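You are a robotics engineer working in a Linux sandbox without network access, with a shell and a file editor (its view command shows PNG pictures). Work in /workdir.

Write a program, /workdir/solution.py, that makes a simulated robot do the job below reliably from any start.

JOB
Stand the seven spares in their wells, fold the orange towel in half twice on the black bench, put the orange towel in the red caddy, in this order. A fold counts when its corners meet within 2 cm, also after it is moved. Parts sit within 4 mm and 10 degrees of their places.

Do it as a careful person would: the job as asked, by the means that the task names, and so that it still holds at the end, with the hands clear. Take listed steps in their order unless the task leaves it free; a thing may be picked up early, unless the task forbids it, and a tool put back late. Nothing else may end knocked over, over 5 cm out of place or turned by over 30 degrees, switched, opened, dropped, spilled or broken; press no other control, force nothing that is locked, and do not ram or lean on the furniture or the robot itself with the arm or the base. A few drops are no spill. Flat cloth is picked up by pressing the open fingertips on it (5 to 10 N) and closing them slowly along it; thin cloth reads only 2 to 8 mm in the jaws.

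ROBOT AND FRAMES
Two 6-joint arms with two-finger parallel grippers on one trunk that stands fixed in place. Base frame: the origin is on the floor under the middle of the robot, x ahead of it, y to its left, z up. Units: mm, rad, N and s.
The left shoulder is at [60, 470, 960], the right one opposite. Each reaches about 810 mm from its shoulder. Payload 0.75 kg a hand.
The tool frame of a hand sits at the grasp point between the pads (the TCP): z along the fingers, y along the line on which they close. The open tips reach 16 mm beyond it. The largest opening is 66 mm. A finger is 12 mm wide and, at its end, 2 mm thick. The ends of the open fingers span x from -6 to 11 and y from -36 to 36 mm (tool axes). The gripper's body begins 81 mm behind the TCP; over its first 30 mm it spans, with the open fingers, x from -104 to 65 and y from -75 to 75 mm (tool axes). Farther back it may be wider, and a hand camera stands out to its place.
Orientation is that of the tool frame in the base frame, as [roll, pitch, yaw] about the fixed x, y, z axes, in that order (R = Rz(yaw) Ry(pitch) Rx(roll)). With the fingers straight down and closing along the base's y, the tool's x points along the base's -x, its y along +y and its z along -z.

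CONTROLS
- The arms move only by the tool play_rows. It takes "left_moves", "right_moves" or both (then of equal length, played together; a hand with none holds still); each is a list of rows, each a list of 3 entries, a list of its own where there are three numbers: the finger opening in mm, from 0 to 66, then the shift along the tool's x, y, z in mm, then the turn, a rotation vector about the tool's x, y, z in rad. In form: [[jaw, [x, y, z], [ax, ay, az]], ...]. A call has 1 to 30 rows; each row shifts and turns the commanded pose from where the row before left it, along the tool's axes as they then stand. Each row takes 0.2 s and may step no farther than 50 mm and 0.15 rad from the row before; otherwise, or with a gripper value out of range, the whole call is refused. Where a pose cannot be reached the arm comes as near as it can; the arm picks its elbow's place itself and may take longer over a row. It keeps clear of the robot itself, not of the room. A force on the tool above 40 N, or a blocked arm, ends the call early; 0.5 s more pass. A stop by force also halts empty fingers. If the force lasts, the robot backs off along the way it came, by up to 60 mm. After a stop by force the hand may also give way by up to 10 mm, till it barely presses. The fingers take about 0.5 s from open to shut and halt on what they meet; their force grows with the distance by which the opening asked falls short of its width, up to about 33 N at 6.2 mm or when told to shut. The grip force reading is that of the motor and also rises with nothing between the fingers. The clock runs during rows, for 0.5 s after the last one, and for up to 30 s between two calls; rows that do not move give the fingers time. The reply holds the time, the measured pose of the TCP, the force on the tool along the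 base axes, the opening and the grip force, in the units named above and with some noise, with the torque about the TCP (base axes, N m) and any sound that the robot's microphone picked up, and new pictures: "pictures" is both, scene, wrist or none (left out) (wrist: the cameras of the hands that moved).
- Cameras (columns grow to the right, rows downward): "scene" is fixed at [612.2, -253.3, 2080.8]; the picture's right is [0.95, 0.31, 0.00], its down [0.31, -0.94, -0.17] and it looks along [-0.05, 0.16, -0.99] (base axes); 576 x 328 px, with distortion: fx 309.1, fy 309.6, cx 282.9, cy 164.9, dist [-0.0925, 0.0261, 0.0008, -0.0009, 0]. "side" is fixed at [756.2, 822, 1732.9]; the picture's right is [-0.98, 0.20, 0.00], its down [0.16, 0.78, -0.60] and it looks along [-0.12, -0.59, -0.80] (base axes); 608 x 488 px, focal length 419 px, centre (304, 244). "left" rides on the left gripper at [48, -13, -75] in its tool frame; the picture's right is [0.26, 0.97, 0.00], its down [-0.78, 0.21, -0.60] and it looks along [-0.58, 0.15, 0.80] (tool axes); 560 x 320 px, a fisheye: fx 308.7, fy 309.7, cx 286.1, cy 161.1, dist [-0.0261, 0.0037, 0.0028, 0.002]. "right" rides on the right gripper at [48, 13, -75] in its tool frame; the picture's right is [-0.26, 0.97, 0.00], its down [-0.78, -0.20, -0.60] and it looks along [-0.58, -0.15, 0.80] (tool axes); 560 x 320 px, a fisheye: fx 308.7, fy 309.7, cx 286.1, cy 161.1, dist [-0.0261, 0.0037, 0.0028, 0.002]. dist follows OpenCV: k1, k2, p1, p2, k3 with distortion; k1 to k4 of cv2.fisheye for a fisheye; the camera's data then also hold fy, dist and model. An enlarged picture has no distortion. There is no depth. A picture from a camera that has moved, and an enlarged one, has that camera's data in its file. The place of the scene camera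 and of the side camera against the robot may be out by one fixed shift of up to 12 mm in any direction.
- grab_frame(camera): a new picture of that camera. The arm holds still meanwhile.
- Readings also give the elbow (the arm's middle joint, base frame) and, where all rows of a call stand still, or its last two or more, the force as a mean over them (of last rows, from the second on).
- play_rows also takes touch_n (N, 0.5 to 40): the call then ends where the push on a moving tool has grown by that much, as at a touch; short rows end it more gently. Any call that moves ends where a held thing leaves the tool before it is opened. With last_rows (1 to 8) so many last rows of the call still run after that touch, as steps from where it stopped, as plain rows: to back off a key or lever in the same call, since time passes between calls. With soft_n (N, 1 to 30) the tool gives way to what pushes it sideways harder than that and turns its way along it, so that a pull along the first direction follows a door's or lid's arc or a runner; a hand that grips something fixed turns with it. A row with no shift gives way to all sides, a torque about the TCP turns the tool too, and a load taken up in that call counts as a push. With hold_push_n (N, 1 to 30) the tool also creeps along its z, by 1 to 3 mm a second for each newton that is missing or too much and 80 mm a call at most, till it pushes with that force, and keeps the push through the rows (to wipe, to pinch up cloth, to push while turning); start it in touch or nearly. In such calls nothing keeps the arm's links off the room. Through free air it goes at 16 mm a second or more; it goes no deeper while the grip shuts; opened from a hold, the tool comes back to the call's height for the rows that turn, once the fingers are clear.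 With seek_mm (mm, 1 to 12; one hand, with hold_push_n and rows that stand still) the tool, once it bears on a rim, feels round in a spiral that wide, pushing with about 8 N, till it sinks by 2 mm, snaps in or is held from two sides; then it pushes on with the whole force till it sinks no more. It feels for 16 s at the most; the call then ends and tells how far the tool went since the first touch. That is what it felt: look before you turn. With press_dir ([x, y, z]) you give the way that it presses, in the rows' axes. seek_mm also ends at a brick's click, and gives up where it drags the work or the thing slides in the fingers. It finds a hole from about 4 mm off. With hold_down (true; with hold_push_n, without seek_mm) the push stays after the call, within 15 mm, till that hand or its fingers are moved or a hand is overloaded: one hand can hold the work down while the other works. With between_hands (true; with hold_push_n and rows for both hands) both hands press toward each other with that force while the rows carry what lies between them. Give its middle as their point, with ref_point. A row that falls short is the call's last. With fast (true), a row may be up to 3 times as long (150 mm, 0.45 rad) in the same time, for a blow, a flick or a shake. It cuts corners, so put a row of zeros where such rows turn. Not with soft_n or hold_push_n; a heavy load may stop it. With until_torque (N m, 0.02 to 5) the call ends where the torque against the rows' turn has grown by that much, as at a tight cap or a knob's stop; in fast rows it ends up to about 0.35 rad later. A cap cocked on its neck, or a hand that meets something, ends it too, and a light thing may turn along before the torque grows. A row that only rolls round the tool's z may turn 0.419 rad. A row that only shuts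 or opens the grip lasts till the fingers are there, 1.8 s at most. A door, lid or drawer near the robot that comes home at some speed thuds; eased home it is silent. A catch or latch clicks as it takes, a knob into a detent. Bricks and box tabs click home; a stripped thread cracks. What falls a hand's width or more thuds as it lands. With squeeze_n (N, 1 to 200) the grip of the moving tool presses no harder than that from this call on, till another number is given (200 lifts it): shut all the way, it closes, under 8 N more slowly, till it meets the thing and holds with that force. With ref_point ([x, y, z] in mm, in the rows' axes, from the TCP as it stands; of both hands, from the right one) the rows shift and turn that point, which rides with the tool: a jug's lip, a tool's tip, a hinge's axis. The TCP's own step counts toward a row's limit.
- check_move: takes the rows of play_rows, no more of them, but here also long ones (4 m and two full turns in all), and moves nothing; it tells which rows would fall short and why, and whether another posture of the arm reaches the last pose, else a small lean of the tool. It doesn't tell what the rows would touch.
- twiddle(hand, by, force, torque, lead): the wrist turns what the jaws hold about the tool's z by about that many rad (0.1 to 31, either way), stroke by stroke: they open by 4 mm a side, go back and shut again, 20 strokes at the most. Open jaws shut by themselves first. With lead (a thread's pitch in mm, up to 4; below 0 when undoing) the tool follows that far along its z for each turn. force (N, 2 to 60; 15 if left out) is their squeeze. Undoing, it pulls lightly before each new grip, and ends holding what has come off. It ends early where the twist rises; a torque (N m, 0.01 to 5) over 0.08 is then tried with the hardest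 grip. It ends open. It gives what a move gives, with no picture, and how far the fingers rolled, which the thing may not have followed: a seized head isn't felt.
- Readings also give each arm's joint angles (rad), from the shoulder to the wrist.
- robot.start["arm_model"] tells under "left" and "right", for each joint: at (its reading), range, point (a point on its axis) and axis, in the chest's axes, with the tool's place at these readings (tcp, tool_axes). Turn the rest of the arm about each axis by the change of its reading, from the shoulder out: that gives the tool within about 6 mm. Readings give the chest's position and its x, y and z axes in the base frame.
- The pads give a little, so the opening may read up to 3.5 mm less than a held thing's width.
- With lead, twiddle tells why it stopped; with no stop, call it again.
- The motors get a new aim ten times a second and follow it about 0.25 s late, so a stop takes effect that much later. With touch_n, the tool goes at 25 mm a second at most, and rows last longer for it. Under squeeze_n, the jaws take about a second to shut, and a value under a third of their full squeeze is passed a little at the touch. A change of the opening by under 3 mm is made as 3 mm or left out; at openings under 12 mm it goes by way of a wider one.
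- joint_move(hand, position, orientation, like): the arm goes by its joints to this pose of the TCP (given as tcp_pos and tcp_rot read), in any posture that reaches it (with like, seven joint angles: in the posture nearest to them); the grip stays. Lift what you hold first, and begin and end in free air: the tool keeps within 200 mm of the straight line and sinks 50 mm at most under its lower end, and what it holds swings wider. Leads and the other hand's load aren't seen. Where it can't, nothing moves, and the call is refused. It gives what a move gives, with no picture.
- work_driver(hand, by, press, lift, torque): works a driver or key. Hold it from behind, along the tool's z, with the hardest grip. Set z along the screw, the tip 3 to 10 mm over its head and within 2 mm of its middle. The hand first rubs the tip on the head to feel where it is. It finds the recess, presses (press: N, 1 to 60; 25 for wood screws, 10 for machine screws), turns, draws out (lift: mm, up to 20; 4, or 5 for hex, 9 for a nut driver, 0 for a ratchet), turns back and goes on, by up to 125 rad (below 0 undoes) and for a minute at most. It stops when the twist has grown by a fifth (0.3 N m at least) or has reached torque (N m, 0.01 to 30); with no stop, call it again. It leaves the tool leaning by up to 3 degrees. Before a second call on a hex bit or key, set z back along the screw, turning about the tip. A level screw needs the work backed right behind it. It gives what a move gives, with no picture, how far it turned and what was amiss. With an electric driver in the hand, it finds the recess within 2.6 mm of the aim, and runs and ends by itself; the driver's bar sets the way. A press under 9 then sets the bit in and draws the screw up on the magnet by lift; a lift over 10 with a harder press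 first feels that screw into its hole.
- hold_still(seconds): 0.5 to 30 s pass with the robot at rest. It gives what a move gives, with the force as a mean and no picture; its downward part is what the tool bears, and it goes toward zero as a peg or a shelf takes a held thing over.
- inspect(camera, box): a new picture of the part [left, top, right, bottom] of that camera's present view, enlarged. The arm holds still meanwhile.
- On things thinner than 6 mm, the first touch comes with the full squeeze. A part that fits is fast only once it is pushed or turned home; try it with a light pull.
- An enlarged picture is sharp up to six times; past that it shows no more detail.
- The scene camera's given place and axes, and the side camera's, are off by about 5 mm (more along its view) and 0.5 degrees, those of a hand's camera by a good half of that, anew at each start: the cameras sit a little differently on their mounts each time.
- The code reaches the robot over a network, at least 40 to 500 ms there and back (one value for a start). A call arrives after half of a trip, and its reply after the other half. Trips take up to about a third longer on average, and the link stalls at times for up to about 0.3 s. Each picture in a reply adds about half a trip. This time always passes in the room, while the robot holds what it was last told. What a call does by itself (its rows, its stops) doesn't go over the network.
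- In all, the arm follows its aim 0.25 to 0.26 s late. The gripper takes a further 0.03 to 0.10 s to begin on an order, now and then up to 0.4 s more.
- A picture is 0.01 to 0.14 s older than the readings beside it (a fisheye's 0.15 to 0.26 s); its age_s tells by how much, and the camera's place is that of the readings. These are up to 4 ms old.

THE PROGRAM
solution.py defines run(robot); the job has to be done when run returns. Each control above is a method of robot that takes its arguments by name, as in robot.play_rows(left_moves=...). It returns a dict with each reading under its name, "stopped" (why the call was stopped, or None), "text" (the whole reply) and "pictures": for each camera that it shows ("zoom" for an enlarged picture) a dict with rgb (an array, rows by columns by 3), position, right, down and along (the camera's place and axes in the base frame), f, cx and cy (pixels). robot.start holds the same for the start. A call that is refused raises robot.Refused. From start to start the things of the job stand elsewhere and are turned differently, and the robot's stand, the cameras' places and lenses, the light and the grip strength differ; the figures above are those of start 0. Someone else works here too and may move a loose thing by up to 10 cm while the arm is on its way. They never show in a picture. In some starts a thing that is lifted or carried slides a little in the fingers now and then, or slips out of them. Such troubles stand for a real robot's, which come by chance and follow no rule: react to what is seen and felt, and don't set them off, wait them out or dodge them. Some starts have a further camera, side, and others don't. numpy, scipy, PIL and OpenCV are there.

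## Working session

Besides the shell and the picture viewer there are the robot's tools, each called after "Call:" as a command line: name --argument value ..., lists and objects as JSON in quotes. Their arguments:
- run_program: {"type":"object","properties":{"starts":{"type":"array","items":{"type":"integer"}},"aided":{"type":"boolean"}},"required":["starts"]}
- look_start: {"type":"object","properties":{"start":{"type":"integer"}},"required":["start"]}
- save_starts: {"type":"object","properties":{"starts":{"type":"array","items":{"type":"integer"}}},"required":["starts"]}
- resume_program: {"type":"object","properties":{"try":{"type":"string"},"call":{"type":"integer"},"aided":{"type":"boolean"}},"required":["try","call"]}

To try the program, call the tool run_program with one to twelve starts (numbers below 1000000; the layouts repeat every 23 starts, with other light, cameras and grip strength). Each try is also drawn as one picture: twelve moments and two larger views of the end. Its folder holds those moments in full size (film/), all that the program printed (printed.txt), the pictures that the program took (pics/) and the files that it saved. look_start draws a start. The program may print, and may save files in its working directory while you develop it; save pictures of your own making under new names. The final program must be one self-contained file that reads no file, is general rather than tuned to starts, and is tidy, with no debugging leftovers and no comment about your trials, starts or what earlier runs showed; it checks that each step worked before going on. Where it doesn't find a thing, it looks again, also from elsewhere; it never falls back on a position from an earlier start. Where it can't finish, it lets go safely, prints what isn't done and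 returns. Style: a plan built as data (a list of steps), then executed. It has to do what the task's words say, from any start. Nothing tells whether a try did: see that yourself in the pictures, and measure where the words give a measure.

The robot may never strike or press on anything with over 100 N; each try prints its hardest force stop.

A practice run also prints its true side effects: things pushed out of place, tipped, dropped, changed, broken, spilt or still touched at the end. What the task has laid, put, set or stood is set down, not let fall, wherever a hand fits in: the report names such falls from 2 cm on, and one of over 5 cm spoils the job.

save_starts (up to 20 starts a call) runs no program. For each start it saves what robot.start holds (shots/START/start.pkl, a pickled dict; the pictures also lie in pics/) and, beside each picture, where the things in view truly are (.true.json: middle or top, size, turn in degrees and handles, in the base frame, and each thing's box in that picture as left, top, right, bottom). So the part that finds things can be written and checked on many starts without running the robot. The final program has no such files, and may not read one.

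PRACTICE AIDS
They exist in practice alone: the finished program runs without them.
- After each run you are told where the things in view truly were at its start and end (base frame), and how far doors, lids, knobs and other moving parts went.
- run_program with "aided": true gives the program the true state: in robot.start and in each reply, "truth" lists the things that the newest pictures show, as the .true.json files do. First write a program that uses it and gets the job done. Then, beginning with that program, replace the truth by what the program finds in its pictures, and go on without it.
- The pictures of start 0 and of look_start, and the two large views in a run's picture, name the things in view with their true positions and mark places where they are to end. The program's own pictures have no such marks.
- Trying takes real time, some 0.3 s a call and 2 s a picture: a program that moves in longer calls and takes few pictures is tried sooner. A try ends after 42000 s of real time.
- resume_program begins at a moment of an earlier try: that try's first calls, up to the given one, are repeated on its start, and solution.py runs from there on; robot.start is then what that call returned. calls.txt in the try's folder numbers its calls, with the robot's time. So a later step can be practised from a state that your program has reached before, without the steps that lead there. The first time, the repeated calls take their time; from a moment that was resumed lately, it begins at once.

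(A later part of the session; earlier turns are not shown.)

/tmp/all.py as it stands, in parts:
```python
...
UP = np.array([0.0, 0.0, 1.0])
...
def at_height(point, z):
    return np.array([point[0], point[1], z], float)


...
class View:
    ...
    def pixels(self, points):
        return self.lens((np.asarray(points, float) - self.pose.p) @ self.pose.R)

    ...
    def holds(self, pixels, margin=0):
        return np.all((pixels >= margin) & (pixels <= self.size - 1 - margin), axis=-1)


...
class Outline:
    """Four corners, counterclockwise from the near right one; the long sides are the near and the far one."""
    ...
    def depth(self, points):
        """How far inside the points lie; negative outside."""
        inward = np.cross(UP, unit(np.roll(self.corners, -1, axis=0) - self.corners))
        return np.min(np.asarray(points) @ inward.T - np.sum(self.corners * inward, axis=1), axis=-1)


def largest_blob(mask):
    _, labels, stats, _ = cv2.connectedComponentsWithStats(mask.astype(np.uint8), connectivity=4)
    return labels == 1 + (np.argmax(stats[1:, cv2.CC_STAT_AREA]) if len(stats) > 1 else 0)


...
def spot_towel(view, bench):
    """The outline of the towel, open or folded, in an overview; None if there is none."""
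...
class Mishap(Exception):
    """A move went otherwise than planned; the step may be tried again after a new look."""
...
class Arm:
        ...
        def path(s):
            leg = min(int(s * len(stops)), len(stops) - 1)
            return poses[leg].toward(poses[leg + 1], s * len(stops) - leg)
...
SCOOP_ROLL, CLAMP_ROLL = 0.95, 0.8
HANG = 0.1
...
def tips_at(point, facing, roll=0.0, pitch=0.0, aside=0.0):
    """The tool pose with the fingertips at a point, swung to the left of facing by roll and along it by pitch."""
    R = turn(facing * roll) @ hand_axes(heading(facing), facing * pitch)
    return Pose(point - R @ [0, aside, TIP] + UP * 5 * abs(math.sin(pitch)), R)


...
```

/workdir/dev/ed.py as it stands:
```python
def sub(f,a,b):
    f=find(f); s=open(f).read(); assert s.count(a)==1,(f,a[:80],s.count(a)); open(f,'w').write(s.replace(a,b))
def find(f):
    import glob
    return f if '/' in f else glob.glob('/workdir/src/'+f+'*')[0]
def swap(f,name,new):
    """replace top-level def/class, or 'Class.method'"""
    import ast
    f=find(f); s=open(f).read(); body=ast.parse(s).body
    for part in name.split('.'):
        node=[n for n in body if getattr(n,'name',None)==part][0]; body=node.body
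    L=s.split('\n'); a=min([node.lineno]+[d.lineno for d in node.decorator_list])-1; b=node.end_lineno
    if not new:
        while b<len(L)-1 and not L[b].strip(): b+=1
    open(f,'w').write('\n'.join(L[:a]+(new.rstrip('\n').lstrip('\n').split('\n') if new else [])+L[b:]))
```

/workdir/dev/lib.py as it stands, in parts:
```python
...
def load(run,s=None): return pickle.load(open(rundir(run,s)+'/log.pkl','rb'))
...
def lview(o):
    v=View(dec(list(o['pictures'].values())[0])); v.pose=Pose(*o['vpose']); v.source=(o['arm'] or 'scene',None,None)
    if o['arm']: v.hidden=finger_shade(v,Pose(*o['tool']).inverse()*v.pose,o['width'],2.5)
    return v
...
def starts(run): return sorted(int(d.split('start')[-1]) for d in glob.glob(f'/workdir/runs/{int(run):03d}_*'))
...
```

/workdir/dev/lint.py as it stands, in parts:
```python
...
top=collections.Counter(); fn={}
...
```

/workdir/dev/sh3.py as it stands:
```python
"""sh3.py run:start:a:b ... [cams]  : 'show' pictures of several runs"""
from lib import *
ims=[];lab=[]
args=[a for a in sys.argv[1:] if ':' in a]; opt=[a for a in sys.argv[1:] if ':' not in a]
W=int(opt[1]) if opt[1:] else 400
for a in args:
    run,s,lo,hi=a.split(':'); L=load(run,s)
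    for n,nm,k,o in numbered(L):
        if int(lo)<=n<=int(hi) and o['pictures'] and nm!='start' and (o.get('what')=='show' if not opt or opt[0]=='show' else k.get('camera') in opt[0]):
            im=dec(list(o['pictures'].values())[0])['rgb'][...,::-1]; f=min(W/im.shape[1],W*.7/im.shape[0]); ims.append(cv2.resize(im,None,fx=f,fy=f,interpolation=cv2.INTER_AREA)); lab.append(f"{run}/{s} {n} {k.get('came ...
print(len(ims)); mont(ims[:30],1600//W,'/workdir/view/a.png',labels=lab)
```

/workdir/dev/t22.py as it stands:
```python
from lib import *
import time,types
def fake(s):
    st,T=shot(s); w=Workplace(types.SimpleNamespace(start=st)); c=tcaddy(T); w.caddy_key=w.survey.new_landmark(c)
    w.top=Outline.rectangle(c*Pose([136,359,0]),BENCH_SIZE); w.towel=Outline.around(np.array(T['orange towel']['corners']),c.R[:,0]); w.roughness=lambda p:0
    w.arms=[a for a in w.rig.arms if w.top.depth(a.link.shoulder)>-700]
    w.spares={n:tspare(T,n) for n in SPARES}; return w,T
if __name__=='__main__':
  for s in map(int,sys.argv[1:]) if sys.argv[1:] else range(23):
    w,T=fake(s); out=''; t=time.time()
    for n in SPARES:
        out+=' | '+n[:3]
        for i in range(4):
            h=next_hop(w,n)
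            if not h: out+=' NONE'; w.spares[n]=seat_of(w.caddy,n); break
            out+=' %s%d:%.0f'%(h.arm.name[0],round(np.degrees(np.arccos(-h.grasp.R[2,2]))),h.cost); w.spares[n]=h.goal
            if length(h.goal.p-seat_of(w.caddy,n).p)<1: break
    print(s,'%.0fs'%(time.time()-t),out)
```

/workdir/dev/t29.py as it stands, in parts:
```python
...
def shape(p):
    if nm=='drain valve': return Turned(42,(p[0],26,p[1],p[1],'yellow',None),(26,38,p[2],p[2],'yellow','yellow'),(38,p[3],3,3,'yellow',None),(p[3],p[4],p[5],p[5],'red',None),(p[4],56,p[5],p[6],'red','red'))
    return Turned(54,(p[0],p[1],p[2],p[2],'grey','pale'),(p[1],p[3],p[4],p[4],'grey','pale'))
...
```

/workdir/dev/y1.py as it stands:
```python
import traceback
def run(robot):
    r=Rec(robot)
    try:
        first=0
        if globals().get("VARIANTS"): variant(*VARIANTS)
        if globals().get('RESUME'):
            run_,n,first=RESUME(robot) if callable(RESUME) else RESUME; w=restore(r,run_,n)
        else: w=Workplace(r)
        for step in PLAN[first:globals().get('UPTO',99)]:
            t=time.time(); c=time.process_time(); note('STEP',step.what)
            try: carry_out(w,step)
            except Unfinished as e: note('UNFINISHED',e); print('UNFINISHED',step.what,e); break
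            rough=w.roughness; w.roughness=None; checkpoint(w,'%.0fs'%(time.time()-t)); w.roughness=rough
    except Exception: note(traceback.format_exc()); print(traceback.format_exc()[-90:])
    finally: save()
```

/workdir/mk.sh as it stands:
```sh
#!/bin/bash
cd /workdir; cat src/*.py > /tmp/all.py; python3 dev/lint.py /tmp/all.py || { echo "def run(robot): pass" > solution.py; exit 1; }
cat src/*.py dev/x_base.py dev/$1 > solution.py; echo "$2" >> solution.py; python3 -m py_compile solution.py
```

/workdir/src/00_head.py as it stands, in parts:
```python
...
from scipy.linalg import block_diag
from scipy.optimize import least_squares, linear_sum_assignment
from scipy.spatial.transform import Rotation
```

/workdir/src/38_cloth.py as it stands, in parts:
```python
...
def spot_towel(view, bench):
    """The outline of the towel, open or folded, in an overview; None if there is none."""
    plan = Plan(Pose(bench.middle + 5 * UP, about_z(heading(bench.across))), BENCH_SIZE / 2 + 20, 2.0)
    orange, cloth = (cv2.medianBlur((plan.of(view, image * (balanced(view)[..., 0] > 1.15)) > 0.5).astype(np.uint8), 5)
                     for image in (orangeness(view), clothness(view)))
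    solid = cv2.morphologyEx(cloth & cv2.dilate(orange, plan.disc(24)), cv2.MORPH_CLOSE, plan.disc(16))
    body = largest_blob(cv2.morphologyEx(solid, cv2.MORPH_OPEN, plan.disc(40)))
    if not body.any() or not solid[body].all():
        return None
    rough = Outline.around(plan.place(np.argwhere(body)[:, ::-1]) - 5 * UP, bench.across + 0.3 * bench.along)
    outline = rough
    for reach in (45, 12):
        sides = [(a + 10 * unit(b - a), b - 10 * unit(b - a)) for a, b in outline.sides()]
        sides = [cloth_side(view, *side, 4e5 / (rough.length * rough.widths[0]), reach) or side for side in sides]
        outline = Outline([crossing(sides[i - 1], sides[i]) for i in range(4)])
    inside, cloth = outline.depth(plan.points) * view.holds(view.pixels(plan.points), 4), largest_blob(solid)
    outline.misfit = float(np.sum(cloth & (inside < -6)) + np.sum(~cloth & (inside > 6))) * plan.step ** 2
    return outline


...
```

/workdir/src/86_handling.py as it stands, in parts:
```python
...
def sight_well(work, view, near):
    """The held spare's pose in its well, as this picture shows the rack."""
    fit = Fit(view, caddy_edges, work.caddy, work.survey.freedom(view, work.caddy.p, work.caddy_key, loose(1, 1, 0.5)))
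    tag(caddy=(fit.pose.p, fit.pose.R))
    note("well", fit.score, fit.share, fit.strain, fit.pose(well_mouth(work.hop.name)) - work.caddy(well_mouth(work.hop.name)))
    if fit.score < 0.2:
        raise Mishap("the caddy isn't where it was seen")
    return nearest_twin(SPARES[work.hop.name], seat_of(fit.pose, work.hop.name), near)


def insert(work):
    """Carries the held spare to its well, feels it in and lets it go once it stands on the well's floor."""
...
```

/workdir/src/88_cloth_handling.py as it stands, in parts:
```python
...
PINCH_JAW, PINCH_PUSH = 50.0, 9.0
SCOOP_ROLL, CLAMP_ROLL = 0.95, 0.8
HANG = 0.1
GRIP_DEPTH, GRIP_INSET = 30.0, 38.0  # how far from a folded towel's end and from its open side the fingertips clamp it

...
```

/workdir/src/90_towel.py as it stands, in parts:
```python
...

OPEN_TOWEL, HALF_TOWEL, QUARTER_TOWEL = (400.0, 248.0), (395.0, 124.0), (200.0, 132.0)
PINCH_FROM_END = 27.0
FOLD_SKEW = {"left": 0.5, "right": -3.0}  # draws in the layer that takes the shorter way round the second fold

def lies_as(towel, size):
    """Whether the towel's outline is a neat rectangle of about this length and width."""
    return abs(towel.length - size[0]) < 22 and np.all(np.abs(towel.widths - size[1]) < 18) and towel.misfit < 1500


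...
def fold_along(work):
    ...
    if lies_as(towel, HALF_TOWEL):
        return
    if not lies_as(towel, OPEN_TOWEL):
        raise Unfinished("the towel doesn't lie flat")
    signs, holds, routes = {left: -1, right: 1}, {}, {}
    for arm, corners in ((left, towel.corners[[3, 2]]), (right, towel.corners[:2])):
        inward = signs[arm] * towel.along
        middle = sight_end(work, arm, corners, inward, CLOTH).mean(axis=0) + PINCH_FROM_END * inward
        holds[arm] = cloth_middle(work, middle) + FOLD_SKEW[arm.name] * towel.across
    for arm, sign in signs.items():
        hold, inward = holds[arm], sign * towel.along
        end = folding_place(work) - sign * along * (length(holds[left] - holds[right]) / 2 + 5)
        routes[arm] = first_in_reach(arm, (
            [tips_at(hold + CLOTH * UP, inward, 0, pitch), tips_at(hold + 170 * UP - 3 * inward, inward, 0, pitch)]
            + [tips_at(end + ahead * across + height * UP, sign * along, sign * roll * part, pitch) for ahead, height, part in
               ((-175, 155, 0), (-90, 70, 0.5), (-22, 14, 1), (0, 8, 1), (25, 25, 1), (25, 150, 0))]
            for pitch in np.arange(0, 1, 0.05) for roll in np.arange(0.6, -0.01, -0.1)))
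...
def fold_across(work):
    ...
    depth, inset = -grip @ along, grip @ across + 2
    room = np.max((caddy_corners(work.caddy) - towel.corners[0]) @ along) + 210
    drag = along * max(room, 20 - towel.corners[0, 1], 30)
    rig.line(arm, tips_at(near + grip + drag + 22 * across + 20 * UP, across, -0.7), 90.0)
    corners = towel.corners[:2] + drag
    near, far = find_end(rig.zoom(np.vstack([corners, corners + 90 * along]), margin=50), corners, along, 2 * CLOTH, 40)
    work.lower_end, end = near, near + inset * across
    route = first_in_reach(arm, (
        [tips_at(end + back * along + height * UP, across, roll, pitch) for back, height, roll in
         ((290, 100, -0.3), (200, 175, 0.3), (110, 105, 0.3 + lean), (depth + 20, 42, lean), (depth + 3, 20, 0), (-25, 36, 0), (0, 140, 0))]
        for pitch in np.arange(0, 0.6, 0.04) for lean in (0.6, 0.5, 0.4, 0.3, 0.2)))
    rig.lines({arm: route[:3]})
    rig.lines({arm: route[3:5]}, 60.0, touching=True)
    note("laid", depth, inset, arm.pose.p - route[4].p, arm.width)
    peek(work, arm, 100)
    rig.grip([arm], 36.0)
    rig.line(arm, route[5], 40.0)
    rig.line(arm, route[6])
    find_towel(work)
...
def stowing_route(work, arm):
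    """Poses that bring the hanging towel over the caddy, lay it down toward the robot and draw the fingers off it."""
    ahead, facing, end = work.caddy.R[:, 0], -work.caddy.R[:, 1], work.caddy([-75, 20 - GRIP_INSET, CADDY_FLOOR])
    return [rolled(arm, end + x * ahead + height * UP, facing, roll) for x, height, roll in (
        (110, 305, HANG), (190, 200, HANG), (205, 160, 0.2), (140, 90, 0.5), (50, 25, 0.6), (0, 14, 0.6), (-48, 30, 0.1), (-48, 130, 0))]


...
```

View /workdir/view/a.png

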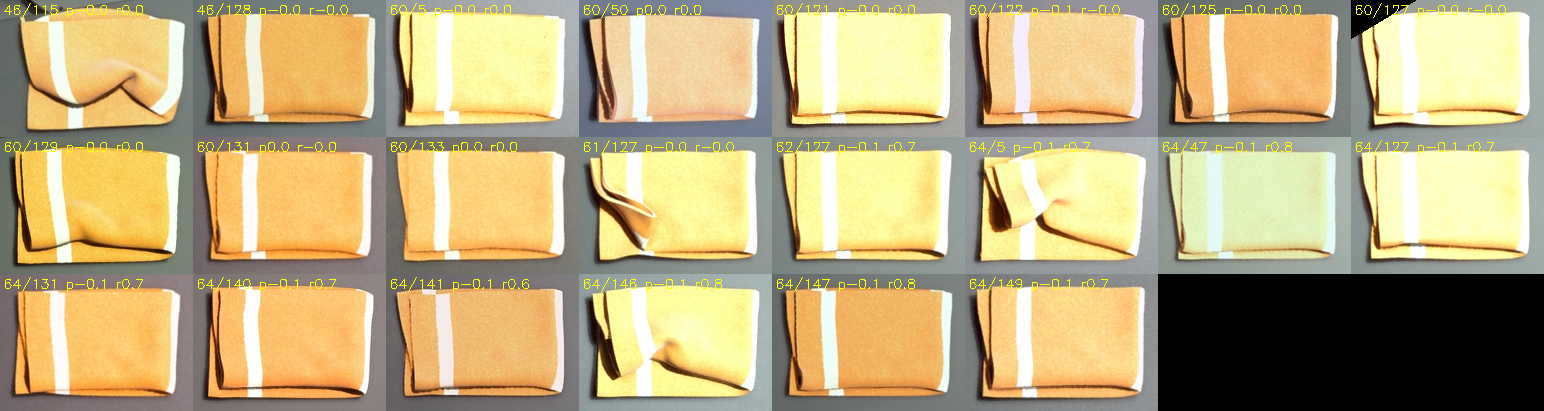

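```bash
cd /workdir && grep -n "spot_towel(" src/*.py dev/t5[78].py | cut -c1-110; python3 - <<'E'
import sys; sys.path.insert(0,'dev')
from ed import *
sub('90','''        [tips_at(end + back * along + height * UP, across, roll, pitch) for back, height, roll in
         ((290, 100, -0.3), (200, 175, 0.3), (110, 105, 0.3 + lean), (depth + 20, 42, lean), (depth + 3, 20, 0), (-25, 36, 0), (0, 140, 0))]
''','''        [tips_at(end + back * along + height * UP, across, roll, pitch) for back, height, roll in (
            (290, 100, -0.3), (200, 175, 0.1), (110, 105, 0.25), (depth + 20, 42, lean), (depth + 3, 20, 0),
            (-25, 36, 0), (0, 140, 0))]
''')
sub('90','''FOLD_SKEW = {"left": 0.5, "right": -3.0}  # draws in the layer that takes the shorter way round the second fold''','''PINCH_BIAS = {"left": -1.0, "right": -3.0}  # shortens the upper half, which slides forward as it is laid down''')
sub('90','FOLD_SKEW[','PINCH_BIAS[')
sub('38','''    inside, cloth = outline.depth(plan.points) * view.holds(view.pixels(plan.points), 4), largest_blob(solid)
''','''    inside, cloth = outline.depth(plan.points) * view.holds(view.pixels(plan.points), 4), largest_blob(solid & cloth | body)
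''')
sub('86','''    if fit.score < 0.2:
        raise Mishap("the caddy isn't where it was seen")''','''    if fit.score < 0.1 + 0.04 * min(fit.strain, 2.5):
        raise Mishap("the caddy isn't where it was seen")''')
E
grep -h " well " runs/06[04]*/notes.txt | grep -v "STEP\|MISH\|UNF" | awk '{print $3}' | sort -n | head -8 | tr '\n' ' '
cd dev; cat > t66.py <<'E'
from lib import *
from t22 import fake
for r,s in [(62,127)]+[(64,s) for s in starts(64)]:
    o=[o for _,_,o in load(r,s) if np.shape(o.get('corners'))==(4,3)][-1]; w,T=fake(s%23)
    t=spot_towel(lview(o),Outline([at_height(c,o['bench']) for c in w.top.corners])); print(s,round(t.length),t.widths.round(),t.misfit,end='; ')
E
python3 t66.py; cd ..; echo 0 > dev/counter; ./mk.sh y1.py "SHOW=2; TRIES=3; UPTO=13; RESUME=by_clock(('064',12,[5,146]))"
```

```text
src/38_cloth.py:130:def spot_towel(view, bench):
src/80_scene.py:71:        rough = spot_towel(rig.look(), work.top)
src/80_scene.py:74:            work.towel = towel = spot_towel(view, work.top) or rough
dev/t58.py:10:        r=[spot_towel(lview(x),top) for x in (a,o)]
0.20 0.26 0.29 0.29 0.29 0.29 0.30 0.30 127 196 [133. 112.] 64.0; 5 199 [139. 122.] 24.0; 47 198 [118. 123.] 160.0; 127 198 [121. 127.] 92.0; 131 193 [124. 128.] 44.0; 138 404 [258. 240.] 0.0; 140 191 [140. 126.] 80.0; 141 194 [120. 128.] 168.0; 146 200 [134. 126.] 292.0; 147 192 [119. 126.] 136.0; 149 195 [122. 130.] 0.0; 
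```

Call:
resume_program --try "064_start5" --call 579 --aided true

```text
start 5: the program ran to its end; ended at 1080 s after 26 calls; force stops 0; side effects: none; picture: runs/065_start5/film.png
truly, at the start (base frame, mm): grease pot middle [325.0, 302.0, 762.0], turned -62.0 degrees; small descaler bottle middle [519.0, 427.0, 780.0], turned -102.0 degrees; yellow thermostat carton middle [279.0, 387.0, 773.0], turned 71.0 degrees; drain valve middle [569.0, 349.0, 766.0], turned -110.0 degrees; anode rod middle [440.0, 438.0, 786.0], turned -76.0 degrees; sealant stick middle [526.0, 491.0, 774.0], turned 84.0 degrees; blue lamp carton middle [648.0, 123.0, 765.0], turned -68.0 degrees; orange towel middle [436.0, 16.0, 742.0], its own corners [[312.0, -186.0, 741.0], [564.0, -180.0, 743.0], [554.0, 217.0, 741.0], [310.0, 213.0, 741.0]], 97% lying open; black bench top [534.0, -29.0, 738.0], turned -94.0 degrees; red caddy top [372.0, -415.0, 742.0], turned -94.0 degrees; red caddy middle [375.0, -379.0, 753.0], turned -94.0 degrees
truly, at the end (base frame, mm): grease pot middle [520.0, -278.0, 766.0], turned -142.0 degrees; small descaler bottle middle [468.0, -274.0, 784.0], turned 118.0 degrees; yellow thermostat carton middle [421.0, -270.0, 777.0], turned -94.0 degrees; drain valve middle [374.0, -268.0, 770.0], turned 142.0 degrees; anode rod middle [329.0, -265.0, 790.0], turned -170.0 degrees; sealant stick middle [286.0, -261.0, 778.0], turned -25.0 degrees; blue lamp carton middle [241.0, -259.0, 769.0], turned 177.0 degrees; orange towel middle [399.0, 112.0, 749.0], its own corners [[325.0, 26.0, 746.0], [328.0, 25.0, 741.0], [326.0, 35.0, 759.0], [325.0, 27.0, 753.0]], 27% lying open; black bench top [534.0, -29.0, 738.0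], turned -94.0 degrees; red caddy top [373.0, -415.0, 742.0], turned -94.0 degrees; red caddy middle [375.0, -379.0, 753.0], turned -94.0 degrees
```

Call:
resume_program --try "064_start146" --call 573 --aided true

```text
start 146: the program ran to its end; ended at 892 s after 26 calls; force stops 0; side effects: none; picture: runs/066_start146/film.png
truly, at the start (base frame, mm): grease pot middle [456.0, 415.0, 767.0], turned 16.0 degrees; small descaler bottle middle [613.0, 549.0, 785.0], turned -63.0 degrees; yellow thermostat carton middle [549.0, 533.0, 778.0], turned -169.0 degrees; drain valve middle [350.0, 371.0, 771.0], turned -157.0 degrees; anode rod middle [294.0, 417.0, 791.0], turned -49.0 degrees; sealant stick middle [642.0, 442.0, 779.0], turned -66.0 degrees; blue lamp carton middle [357.0, 454.0, 770.0], turned -64.0 degrees; orange towel middle [477.0, 72.0, 747.0], its own corners [[362.0, -135.0, 746.0], [614.0, -118.0, 748.0], [587.0, 279.0, 746.0], [343.0, 263.0, 746.0]], 97% lying open; black bench top [620.0, 61.0, 743.0], turned -84.0 degrees; red caddy top [527.0, -347.0, 747.0], turned -84.0 degrees; red caddy middle [523.0, -311.0, 758.0], turned -84.0 degrees
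truly, at the end (base frame, mm): grease pot middle [649.0, -186.0, 771.0], turned -36.0 degrees; small descaler bottle middle [597.0, -192.0, 789.0], turned -162.0 degrees; yellow thermostat carton middle [550.0, -197.0, 782.0], turned 96.0 degrees; drain valve middle [503.0, -201.0, 775.0], turned 35.0 degrees; anode rod middle [458.0, -206.0, 795.0], turned -63.0 degrees; sealant stick middle [415.0, -210.0, 783.0], turned -149.0 degrees; blue lamp carton middle [372.0, -215.0, 774.0], turned -173.0 degrees; orange towel middle [383.0, 140.0, 755.0], its own corners [[320.0, 48.0, 751.0], [323.0, 47.0, 746.0], [323.0, 52.0, 763.0], [322.0, 38.0, 758.0]], 27% lying open; black bench top [620.0, 61.0, 743.0], turned -84.0 degrees; red caddy top [527.0, -347.0, 747.0], turned -84.0 degrees
```

```bash
cd /workdir; ls runs | tail -3; cd dev && python3 sh3.py 065:5:12:40 066:146:12:40 show 320
```

```text
064_start5
065_start5
066_start146
10
```

View /workdir/view/a.png

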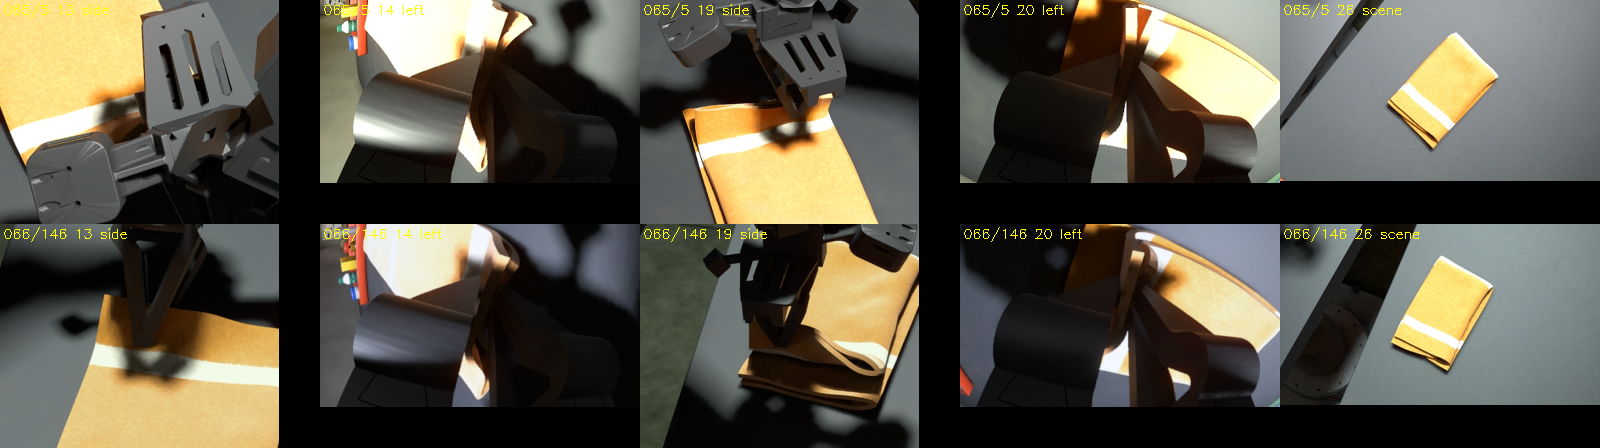

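```bash
cd /workdir && python3 - <<'E'
import sys; sys.path.insert(0,'dev')
from ed import *
sub('90','(200.0, 132.0)','(200.0, 129.0)')
sub('90','np.abs(towel.widths - size[1]) < 18','np.abs(towel.widths - size[1]) < 20')
sub('00','from scipy.optimize import least_squares, linear_sum_assignment\n','')
sub('88','SCOOP_ROLL, CLAMP_ROLL = 0.95, 0.8\nHANG = 0.1\n','SCOOP_ROLL, CLAMP_ROLL, CARRY_ROLL = 0.95, 0.8, 0.1\n')
sub('90','''        (110, 305, HANG), (190, 200, HANG), (205, 160, 0.2), (140, 90, 0.5), (50, 25, 0.6), (0, 14, 0.6), (-48, 30, 0.1), (-48, 130, 0))]''',
'''        (110, 305, CARRY_ROLL), (190, 200, CARRY_ROLL), (205, 160, 0.2), (140, 90, 0.5), (50, 25, 0.6), (0, 14, 0.6),
        (-48, 30, 0.1), (-48, 130, 0))]''')
E
sed -i 's/\bHANG\b/CARRY_ROLL/g' src/90_towel.py; ./mk.sh y1.py "TRIES=8"; df -h /workdir | tail -1
```

```text
/dev/vda        252G   11G   71G  13% /
```

Call:
run_program --starts '[138,144,151,152,153,155,156,157,158,160]' --aided true

```text
start 138: the program ran to its end; ended at 1012 s after 629 calls; force stops 0; side effects: none; picture: runs/067_start138/film.png
truly, at the start (base frame, mm): grease pot middle [616.0, 390.0, 757.0], turned 169.0 degrees; small descaler bottle middle [665.0, 169.0, 775.0], turned -12.0 degrees; yellow thermostat carton middle [484.0, 342.0, 768.0], turned 51.0 degrees; drain valve middle [375.0, 391.0, 761.0], turned 23.0 degrees; anode rod middle [540.0, 325.0, 782.0], turned -77.0 degrees; sealant stick middle [389.0, 493.0, 769.0], turned 89.0 degrees; blue lamp carton middle [492.0, 274.0, 761.0], turned 52.0 degrees; orange towel middle [505.0, 7.0, 738.0], its own corners [[385.0, -198.0, 736.0], [638.0, -187.0, 738.0], [619.0, 211.0, 736.0], [375.0, 200.0, 736.0]], 97%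 lying open; black bench top [664.0, -25.0, 733.0], turned -92.0 degrees; red caddy top [513.0, -415.0, 737.0], turned -92.0 degrees; red caddy middle [515.0, -379.0, 748.0], turned -92.0 degrees
truly, at the end (base frame, mm): grease pot middle [658.0, -274.0, 761.0], turned 99.0 degrees; small descaler bottle middle [606.0, -272.0, 779.0], turned -83.0 degrees; yellow thermostat carton middle [558.0, -270.0, 772.0], turned -93.0 degrees; drain valve middle [511.0, -267.0, 765.0], turned -81.0 degrees; anode rod middle [466.0, -266.0, 786.0], turned -138.0 degrees; sealant stick middle [422.0, -263.0, 773.0], turned -16.0 degrees; blue lamp carton middle [379.0, -263.0, 765.0], turned -1.0 degrees; orange towel middle [508.0, -415.0, 749.0], its own corners [[408.0, -365.0, 746.0], [409.0, -366.0, 740.0], [414.0, -361.0, 757.0], [403.0, -361.0, 752.0]], 28% lying open; black bench top [664.0, -25.0, 733.0], turned -92.0 degrees; red caddy top [513.0, -415.0, 737.0], turned -92.0 degrees
While trying to stand the grease pot in its well: the grease pot lies otherwise than it seemed

start 144: the program ran to its end; ended at 1262 s after 680 calls; force stops 0; side effects: none; picture: runs/067_start144/film.png
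truly, at the start (base frame, mm): grease pot middle [499.0, 285.0, 761.0], turned 77.0 degrees; small descaler bottle middle [423.0, 320.0, 779.0], turned -180.0 degrees; yellow thermostat carton middle [712.0, 207.0, 772.0], turned -84.0 degrees; drain valve middle [442.0, 455.0, 765.0], turned -147.0 degrees; anode rod middle [312.0, 341.0, 785.0], turned -107.0 degrees; sealant stick middle [575.0, 544.0, 773.0], turned 19.0 degrees; blue lamp carton middle [388.0, 443.0, 764.0], turned 57.0 degrees; orange towel middle [418.0, 7.0, 742.0], its own corners [[288.0, -191.0, 740.0], [541.0, -193.0, 742.0], [543.0, 205.0, 740.0], [299.0, 208.0, 740.0]], 97% lying open; black bench top [586.0, -19.0, 737.0], turned -94.0 degrees; red caddy top [425.0, -405.0, 741.0], turned -94.0 degrees; red caddy middle [428.0, -369.0, 752.0], turned -94.0 degrees
truly, at the end (base frame, mm): grease pot middle [574.0, -266.0, 765.0], turned -167.0 degrees; small descaler bottle middle [521.0, -264.0, 783.0], turned 56.0 degrees; yellow thermostat carton middle [474.0, -261.0, 776.0], turned 86.0 degrees; drain valve middle [442.0, 455.0, 765.0], turned -147.0 degrees; anode rod middle [312.0, 341.0, 785.0], turned -107.0 degrees; sealant stick middle [575.0, 544.0, 773.0], turned 19.0 degrees; blue lamp carton middle [388.0, 443.0, 764.0], turned 57.0 degrees; orange towel middle [418.0, 7.0, 742.0], its own corners [[288.0, -191.0, 740.0], [541.0, -193.0, 742.0], [543.0, 205.0, 740.0], [299.0, 208.0, 740.0]], 97% lying open; black bench top [586.0, -19.0, 737.0], turned -94.0 degrees; red caddy top [425.0, -405.0, 741.0], turned -94.0 degrees; red caddy middle [428.0, -369.0, 752.0], turned -94.0 degrees
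While trying to stand the drain valve in its well: the drain valve was not found
While trying to stand the drain valve in its well: the drain valve was not found
While trying to stand the drain valve in its well: the drain valve was not found
While trying to stand the drain valve in its well: the drain valve was not found
While trying to stand the drain valve in its well: the drain valve was not found
While trying to stand the drain valve in its well: the drain valve was not found
While trying to stand the drain valve in its well: the drain valve was not found
While trying to stand the drain valve in its well: the drain valve was not found
UNFINISHED stand the drain valve in its well it went wrong 8 times

start 151: the program ran to its end; ended at 1179 s after 632 calls; force stops 0; side effects: none; picture: runs/067_start151/film.png
truly, at the start (base frame, mm): grease pot middle [488.0, 455.0, 764.0], turned 32.0 degrees; small descaler bottle middle [412.0, 583.0, 782.0], turned 100.0 degrees; yellow thermostat carton middle [469.0, 321.0, 775.0], turned -99.0 degrees; drain valve middle [610.0, 460.0, 769.0], turned -4.0 degrees; anode rod middle [392.0, 468.0, 789.0], turned -104.0 degrees; sealant stick middle [548.0, 486.0, 776.0], turned -2.0 degrees; blue lamp carton middle [270.0, 334.0, 768.0], turned 144.0 degrees; orange towel middle [499.0, 82.0, 745.0], its own corners [[385.0, -126.0, 743.0], [637.0, -108.0, 746.0], [608.0, 289.0, 743.0], [364.0, 272.0, 743.0]], 96% lying open; black bench top [616.0, 57.0, 740.0], turned -85.0 degrees; red caddy top [515.0, -349.0, 744.0], turned -85.0 degrees; red caddy middle [512.0, -313.0, 755.0], turned -85.0 degrees; rumpled blue t-shirt middle [450.0, 1081.0, 750.0], its own corners (two of the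 hem, then the upper outer ends) [[574.0, 1324.0, 742.0], [424.0, 1495.0, 743.0], [239.0, 1058.0, 747.0], [630.0, 756.0, 742.0]], the middle of its top edge [277.0, 863.0, 742.0], 53% lying open
truly, at the end (base frame, mm): grease pot middle [640.0, -191.0, 768.0], turned -8.0 degrees; small descaler bottle middle [589.0, -196.0, 786.0], turned 0.0 degrees; yellow thermostat carton middle [541.0, -199.0, 779.0], turned 95.0 degrees; drain valve middle [494.0, -202.0, 772.0], turned -86.0 degrees; anode rod middle [450.0, -207.0, 793.0], turned -160.0 degrees; sealant stick middle [407.0, -211.0, 780.0], turned -89.0 degrees; blue lamp carton middle [362.0, -215.0, 772.0], turned -173.0 degrees; orange towel middle [505.0, -354.0, 757.0], its own corners [[402.0, -322.0, 753.0], [401.0, -324.0, 747.0], [407.0, -317.0, 775.0], [397.0, -322.0, 759.0]], 27% lying open; black bench top [616.0, 57.0, 740.0], turned -85.0 degrees; red caddy top [515.0, -349.0, 744.0], turned -85.0 degrees

start 152: the program ran to its end; ended at 878 s after 551 calls; force stops 0; side effects: none; picture: runs/067_start152/film.png
truly, at the start (base frame, mm): grease pot middle [398.0, 328.0, 768.0], turned 32.0 degrees; small descaler bottle middle [536.0, 499.0, 786.0], turned 172.0 degrees; yellow thermostat carton middle [472.0, 599.0, 779.0], turned 177.0 degrees; drain valve middle [461.0, 368.0, 772.0], turned 48.0 degrees; anode rod middle [294.0, 340.0, 792.0], turned -89.0 degrees; sealant stick middle [619.0, 225.0, 780.0], turned 8.0 degrees; blue lamp carton middle [447.0, 537.0, 771.0], turned 163.0 degrees; orange towel middle [422.0, 102.0, 748.0], its own corners [[328.0, -115.0, 747.0], [577.0, -74.0, 749.0], [511.0, 318.0, 747.0], [270.0, 279.0,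 747.0]], 96% lying open; black bench top [619.0, 60.0, 744.0], turned -83.0 degrees; red caddy top [530.0, -349.0, 748.0], turned -83.0 degrees; red caddy middle [526.0, -313.0, 759.0], turned -83.0 degrees
truly, at the end (base frame, mm): grease pot middle [651.0, -186.0, 772.0], turned -19.0 degrees; small descaler bottle middle [598.0, -193.0, 790.0], turned 88.0 degrees; yellow thermostat carton middle [552.0, -198.0, 783.0], turned 96.0 degrees; drain valve middle [461.0, 368.0, 772.0], turned 48.0 degrees; anode rod middle [294.0, 340.0, 792.0], turned -89.0 degrees; sealant stick middle [619.0, 225.0, 780.0], turned 8.0 degrees; blue lamp carton middle [447.0, 537.0, 771.0], turned 163.0 degrees; orange towel middle [422.0, 102.0, 748.0], its own corners [[328.0, -115.0, 747.0], [577.0, -74.0, 749.0], [511.0, 318.0, 747.0], [270.0, 279.0, 747.0]], 96% lying open; black bench top [619.0, 60.0, 744.0], turned -83.0 degrees; red caddy top [530.0, -349.0, 748.0], turned -83.0 degrees; red caddy middle [526.0, -313.0, 759.0], turned -83.0 degrees
While trying to stand the drain valve in its well: the drain valve was not found
While trying to stand the drain valve in its well: the drain valve isn't where it was seen
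While trying to stand the drain valve in its well: the drain valve was not found
While trying to stand the drain valve in its well: the drain valve isn't where it was seen
While trying to stand the drain valve in its well: the drain valve was not found
While trying to stand the drain valve in its well: the drain valve isn't where it was seen
While trying to stand the drain valve in its well: the drain valve was not found
While trying to stand the drain valve in its well: the drain valve was not found
UNFINISHED stand the drain valve in its well it went wrong 8 times

start 153: the program ran to its end; ended at 945 s after 601 calls; force stops 0; side effects: none; picture: runs/067_start153/film.png
truly, at the start (base frame, mm): grease pot middle [548.0, 589.0, 771.0], turned -31.0 degrees; small descaler bottle middle [595.0, 360.0, 789.0], turned -78.0 degrees; yellow thermostat carton middle [412.0, 525.0, 782.0], turned 11.0 degrees; drain valve middle [259.0, 412.0, 775.0], turned 122.0 degrees; anode rod middle [277.0, 485.0, 795.0], turned -101.0 degrees; sealant stick middle [393.0, 339.0, 783.0], turned 38.0 degrees; blue lamp carton middle [329.0, 410.0, 774.0], turned 105.0 degrees; orange towel middle [441.0, 66.0, 751.0], its own corners [[328.0, -143.0, 750.0], [580.0, -123.0, 752.0], [548.0, 273.0, 750.0], [304.0, 255.0, 750.0]], 95% lying open; black bench top [549.0, 47.0, 747.0], turned -86.0 degrees; red caddy top [439.0, -356.0, 751.0], turned -86.0 degrees; red caddy middle [437.0, -320.0, 762.0], turned -86.0 degrees
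truly, at the end (base frame, mm): grease pot middle [568.0, -201.0, 775.0], turned -133.0 degrees; small descaler bottle middle [516.0, -204.0, 793.0], turned -150.0 degrees; yellow thermostat carton middle [468.0, -208.0, 786.0], turned -85.0 degrees; drain valve middle [421.0, -210.0, 779.0], turned 61.0 degrees; anode rod middle [377.0, -212.0, 799.0], turned 173.0 degrees; sealant stick middle [333.0, -215.0, 787.0], turned -34.0 degrees; blue lamp carton middle [290.0, -217.0, 778.0], turned -86.0 degrees; orange towel middle [435.0, -347.0, 763.0], its own corners [[336.0, -305.0, 759.0], [339.0, -306.0, 754.0], [338.0, -298.0, 770.0], [330.0, -301.0, 765.0]], 27% lying open; black bench top [549.0, 47.0, 747.0], turned -86.0 degrees; red caddy top [439.0, -356.0, 751.0], turned -86.0 degrees; red caddy middle [437.0, -320.0, 762.0], turned -86.0 degrees

start 155: the program ran to its end; ended at 922 s after 625 calls; force stops 0; side effects: none; picture: runs/067_start155/film.png
truly, at the start (base frame, mm): grease pot middle [552.0, 302.0, 758.0], turned -140.0 degrees; small descaler bottle middle [655.0, 334.0, 776.0], turned 134.0 degrees; yellow thermostat carton middle [291.0, 328.0, 769.0], turned 167.0 degrees; drain valve middle [283.0, 494.0, 762.0], turned -38.0 degrees; anode rod middle [439.0, 411.0, 783.0], turned -90.0 degrees; sealant stick middle [350.0, 363.0, 770.0], turned -79.0 degrees; blue lamp carton middle [420.0, 305.0, 762.0], turned 10.0 degrees; orange towel middle [441.0, 38.0, 739.0], its own corners [[326.0, -169.0, 737.0], [578.0, -152.0, 740.0], [550.0, 245.0, 737.0], [307.0, 229.0, 737.0]], 97% lying open; black bench top [592.0, 19.0, 734.0], turned -89.0 degrees; red caddy top [463.0, -379.0, 738.0], turned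 -89.0 degrees; red caddy middle [462.0, -343.0, 749.0], turned -89.0 degrees
truly, at the end (base frame, mm): grease pot middle [600.0, -231.0, 762.0], turned 71.0 degrees; small descaler bottle middle [546.0, -231.0, 780.0], turned 34.0 degrees; yellow thermostat carton middle [499.0, -232.0, 773.0], turned -89.0 degrees; drain valve middle [453.0, -232.0, 766.0], turned -148.0 degrees; anode rod middle [407.0, -233.0, 787.0], turned 166.0 degrees; sealant stick middle [364.0, -233.0, 774.0], turned 178.0 degrees; blue lamp carton middle [319.0, -234.0, 766.0], turned -179.0 degrees; orange towel middle [461.0, -377.0, 750.0], its own corners [[360.0, -327.0, 747.0], [361.0, -328.0, 741.0], [367.0, -326.0, 759.0], [358.0, -326.0, 754.0]], 26% lying open; black bench top [592.0, 19.0, 734.0], turned -89.0 degrees; red caddy top [463.0, -379.0, 738.0], turned -89.0 degrees

start 156: the program ran to its end; ended at 986 s after 505 calls; force stops 0; side effects: none; picture: runs/067_start156/film.png
truly, at the start (base frame, mm): grease pot middle [275.0, 309.0, 760.0], turned 30.0 degrees; small descaler bottle middle [410.0, 282.0, 778.0], turned -123.0 degrees; yellow thermostat carton middle [614.0, 379.0, 771.0], turned 113.0 degrees; drain valve middle [499.0, 349.0, 764.0], turned 36.0 degrees; anode rod middle [373.0, 412.0, 785.0], turned -57.0 degrees; sealant stick middle [589.0, 477.0, 772.0], turned -57.0 degrees; blue lamp carton middle [559.0, 413.0, 764.0], turned -156.0 degrees; orange towel middle [461.0, 39.0, 741.0], its own corners [[296.0, -131.0, 739.0], [544.0, -180.0, 742.0], [621.0, 210.0, 739.0], [381.0, 258.0, 739.0]], 97% lying open; black bench top [568.0, -21.0, 736.0], turned -94.0 degrees; red caddy top [407.0, -407.0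, 740.0], turned -94.0 degrees
truly, at the end (base frame, mm): grease pot middle [555.0, -270.0, 764.0], turned 1.0 degrees; small descaler bottle middle [503.0, -266.0, 782.0], turned 173.0 degrees; yellow thermostat carton middle [456.0, -262.0, 775.0], turned 86.0 degrees; drain valve middle [499.0, 349.0, 764.0], turned 36.0 degrees; anode rod middle [373.0, 412.0, 785.0], turned -57.0 degrees; sealant stick middle [589.0, 477.0, 772.0], turned -57.0 degrees; blue lamp carton middle [559.0, 413.0, 764.0], turned -156.0 degrees; orange towel middle [461.0, 39.0, 741.0], its own corners [[296.0, -131.0, 739.0], [544.0, -180.0, 742.0], [621.0, 210.0, 739.0], [381.0, 258.0, 739.0]], 97% lying open; black bench top [568.0, -21.0, 736.0], turned -94.0 degrees; red caddy top [407.0, -407.0, 740.0], turned -94.0 degrees; red caddy middle [410.0, -371.0, 751.0], turned -94.0 degrees
While trying to stand the drain valve in its well: the drain valve isn't where it was seen
While trying to stand the drain valve in its well: the drain valve was not found
While trying to stand the drain valve in its well: the drain valve isn't where it was seen
While trying to stand the drain valve in its well: the drain valve was not found
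While trying to stand the drain valve in its well: the drain valve isn't where it was seen
While trying to stand the drain valve in its well: the drain valve was not found
While trying to stand the drain valve in its well: the drain valve isn't where it was seen
While trying to stand the drain valve in its well: the drain valve was not found
UNFINISHED stand the drain valve in its well it went wrong 8 times

start 157: the program ran to its end; ended at 979 s after 575 calls; force stops 0; side effects: none; picture: runs/067_start157/film.png
truly, at the start (base frame, mm): grease pot middle [622.0, 350.0, 755.0], turned 98.0 degrees; small descaler bottle middle [346.0, 362.0, 773.0], turned 58.0 degrees; yellow thermostat carton middle [491.0, 305.0, 766.0], turned -144.0 degrees; drain valve middle [408.0, 294.0, 759.0], turned -60.0 degrees; anode rod middle [404.0, 416.0, 780.0], turned -100.0 degrees; sealant stick middle [730.0, 275.0, 767.0], turned 158.0 degrees; blue lamp carton middle [509.0, 367.0, 759.0], turned -144.0 degrees; orange towel middle [453.0, 7.0, 736.0], its own corners [[295.0, -169.0, 734.0], [544.0, -209.0, 736.0], [607.0, 184.0, 734.0], [366.0, 223.0, 734.0]], 97% lying open; black bench top [608.0, -71.0, 731.0], turned -95.0 degrees; red caddy top [441.0, -454.0, 735.0], turned -95.0 degrees; red caddy middle [444.0, -418.0, 746.0], turned -95.0 degrees
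truly, at the end (base frame, mm): grease pot middle [592.0, -320.0, 759.0], turned 22.0 degrees; small descaler bottle middle [537.0, -315.0, 777.0], turned 10.0 degrees; yellow thermostat carton middle [490.0, -311.0, 770.0], turned 85.0 degrees; drain valve middle [444.0, -308.0, 763.0], turned -126.0 degrees; anode rod middle [399.0, -303.0, 784.0], turned -148.0 degrees; sealant stick middle [356.0, -301.0, 771.0], turned 73.0 degrees; blue lamp carton middle [312.0, -295.0, 763.0], turned 176.0 degrees; orange towel middle [438.0, -450.0, 748.0], its own corners [[345.0, -394.0, 744.0], [345.0, -395.0, 738.0], [349.0, -391.0, 757.0], [339.0, -395.0, 751.0]], 27% lying open; black bench top [608.0, -71.0, 731.0], turned -95.0 degrees; red caddy top [441.0, -454.0, 735.0], turned -95.0 degrees

start 158: the program ran to its end; ended at 948 s after 634 calls; force stops 0; side effects: none; picture: runs/067_start158/film.png
truly, at the start (base frame, mm): grease pot middle [466.0, 427.0, 756.0], turned 89.0 degrees; small descaler bottle middle [300.0, 301.0, 774.0], turned -124.0 degrees; yellow thermostat carton middle [675.0, 263.0, 767.0], turned 85.0 degrees; drain valve middle [367.0, 259.0, 760.0], turned -80.0 degrees; anode rod middle [346.0, 382.0, 780.0], turned -103.0 degrees; sealant stick middle [263.0, 476.0, 768.0], turned -113.0 degrees; blue lamp carton middle [653.0, 347.0, 759.0], turned 88.0 degrees; orange towel middle [405.0, 42.0, 736.0], its own corners [[284.0, -161.0, 735.0], [536.0, -152.0, 737.0], [521.0, 245.0, 735.0], [277.0, 237.0, 735.0]], 97% lying open; black bench top [533.0, -14.0, 732.0], turned -92.0 degrees; red caddy top [384.0, -405.0, 736.0], turned -92.0 degrees; red caddy middle [385.0, -369.0, 747.0], turned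 -92.0 degrees
truly, at the end (base frame, mm): grease pot middle [529.0, -263.0, 760.0], turned -4.0 degrees; small descaler bottle middle [473.0, -262.0, 778.0], turned 173.0 degrees; yellow thermostat carton middle [428.0, -259.0, 771.0], turned -92.0 degrees; drain valve middle [381.0, -257.0, 764.0], turned -140.0 degrees; anode rod middle [336.0, -256.0, 784.0], turned -167.0 degrees; sealant stick middle [293.0, -254.0, 772.0], turned 77.0 degrees; blue lamp carton middle [248.0, -252.0, 763.0], turned -2.0 degrees; orange towel middle [379.0, -405.0, 748.0], its own corners [[286.0, -354.0, 744.0], [283.0, -355.0, 739.0], [297.0, -351.0, 775.0], [283.0, -350.0, 750.0]], 27% lying open; black bench top [533.0, -14.0, 732.0], turned -92.0 degrees; red caddy top [384.0, -405.0, 736.0], turned -92.0 degrees; red caddy middle [385.0, -369.0, 747.0], turned -92.0 degrees
While trying to stand the thermostat carton in its well: the thermostat carton lies otherwise than it seemed

start 160: the program ran to its end; ended at 1133 s after 605 calls; force stops 0; side effects: none; picture: runs/067_start160/film.png
truly, at the start (base frame, mm): grease pot middle [652.0, 312.0, 763.0], turned -127.0 degrees; small descaler bottle middle [695.0, 390.0, 781.0], turned 124.0 degrees; yellow thermostat carton middle [451.0, 407.0, 774.0], turned -94.0 degrees; drain valve middle [582.0, 460.0, 767.0], turned 62.0 degrees; anode rod middle [539.0, 402.0, 788.0], turned -84.0 degrees; sealant stick middle [496.0, 313.0, 775.0], turned 121.0 degrees; blue lamp carton middle [417.0, 506.0, 767.0], turned -98.0 degrees; orange towel middle [464.0, 3.0, 744.0], its own corners [[330.0, -192.0, 742.0], [583.0, -199.0, 744.0], [593.0, 199.0, 742.0], [349.0, 206.0, 742.0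]], 97% lying open; black bench top [649.0, -23.0, 739.0], turned -89.0 degrees; red caddy top [520.0, -421.0, 743.0], turned -89.0 degrees
truly, at the end (base frame, mm): grease pot middle [657.0, -271.0, 767.0], turned 176.0 degrees; small descaler bottle middle [604.0, -272.0, 785.0], turned 63.0 degrees; yellow thermostat carton middle [557.0, -274.0, 778.0], turned -89.0 degrees; drain valve middle [509.0, -273.0, 771.0], turned 2.0 degrees; anode rod middle [465.0, -274.0, 792.0], turned -144.0 degrees; sealant stick middle [422.0, -275.0, 779.0], turned 61.0 degrees; blue lamp carton middle [377.0, -277.0, 771.0], turned -179.0 degrees; orange towel middle [520.0, -418.0, 755.0], its own corners [[420.0, -371.0, 752.0], [420.0, -371.0, 746.0], [423.0, -376.0, 764.0], [416.0, -375.0, 759.0]], 26% lying open; black bench top [649.0, -23.0, 739.0], turned -89.0 degrees; red caddy top [520.0, -421.0, 743.0], turned -89.0 degrees
```

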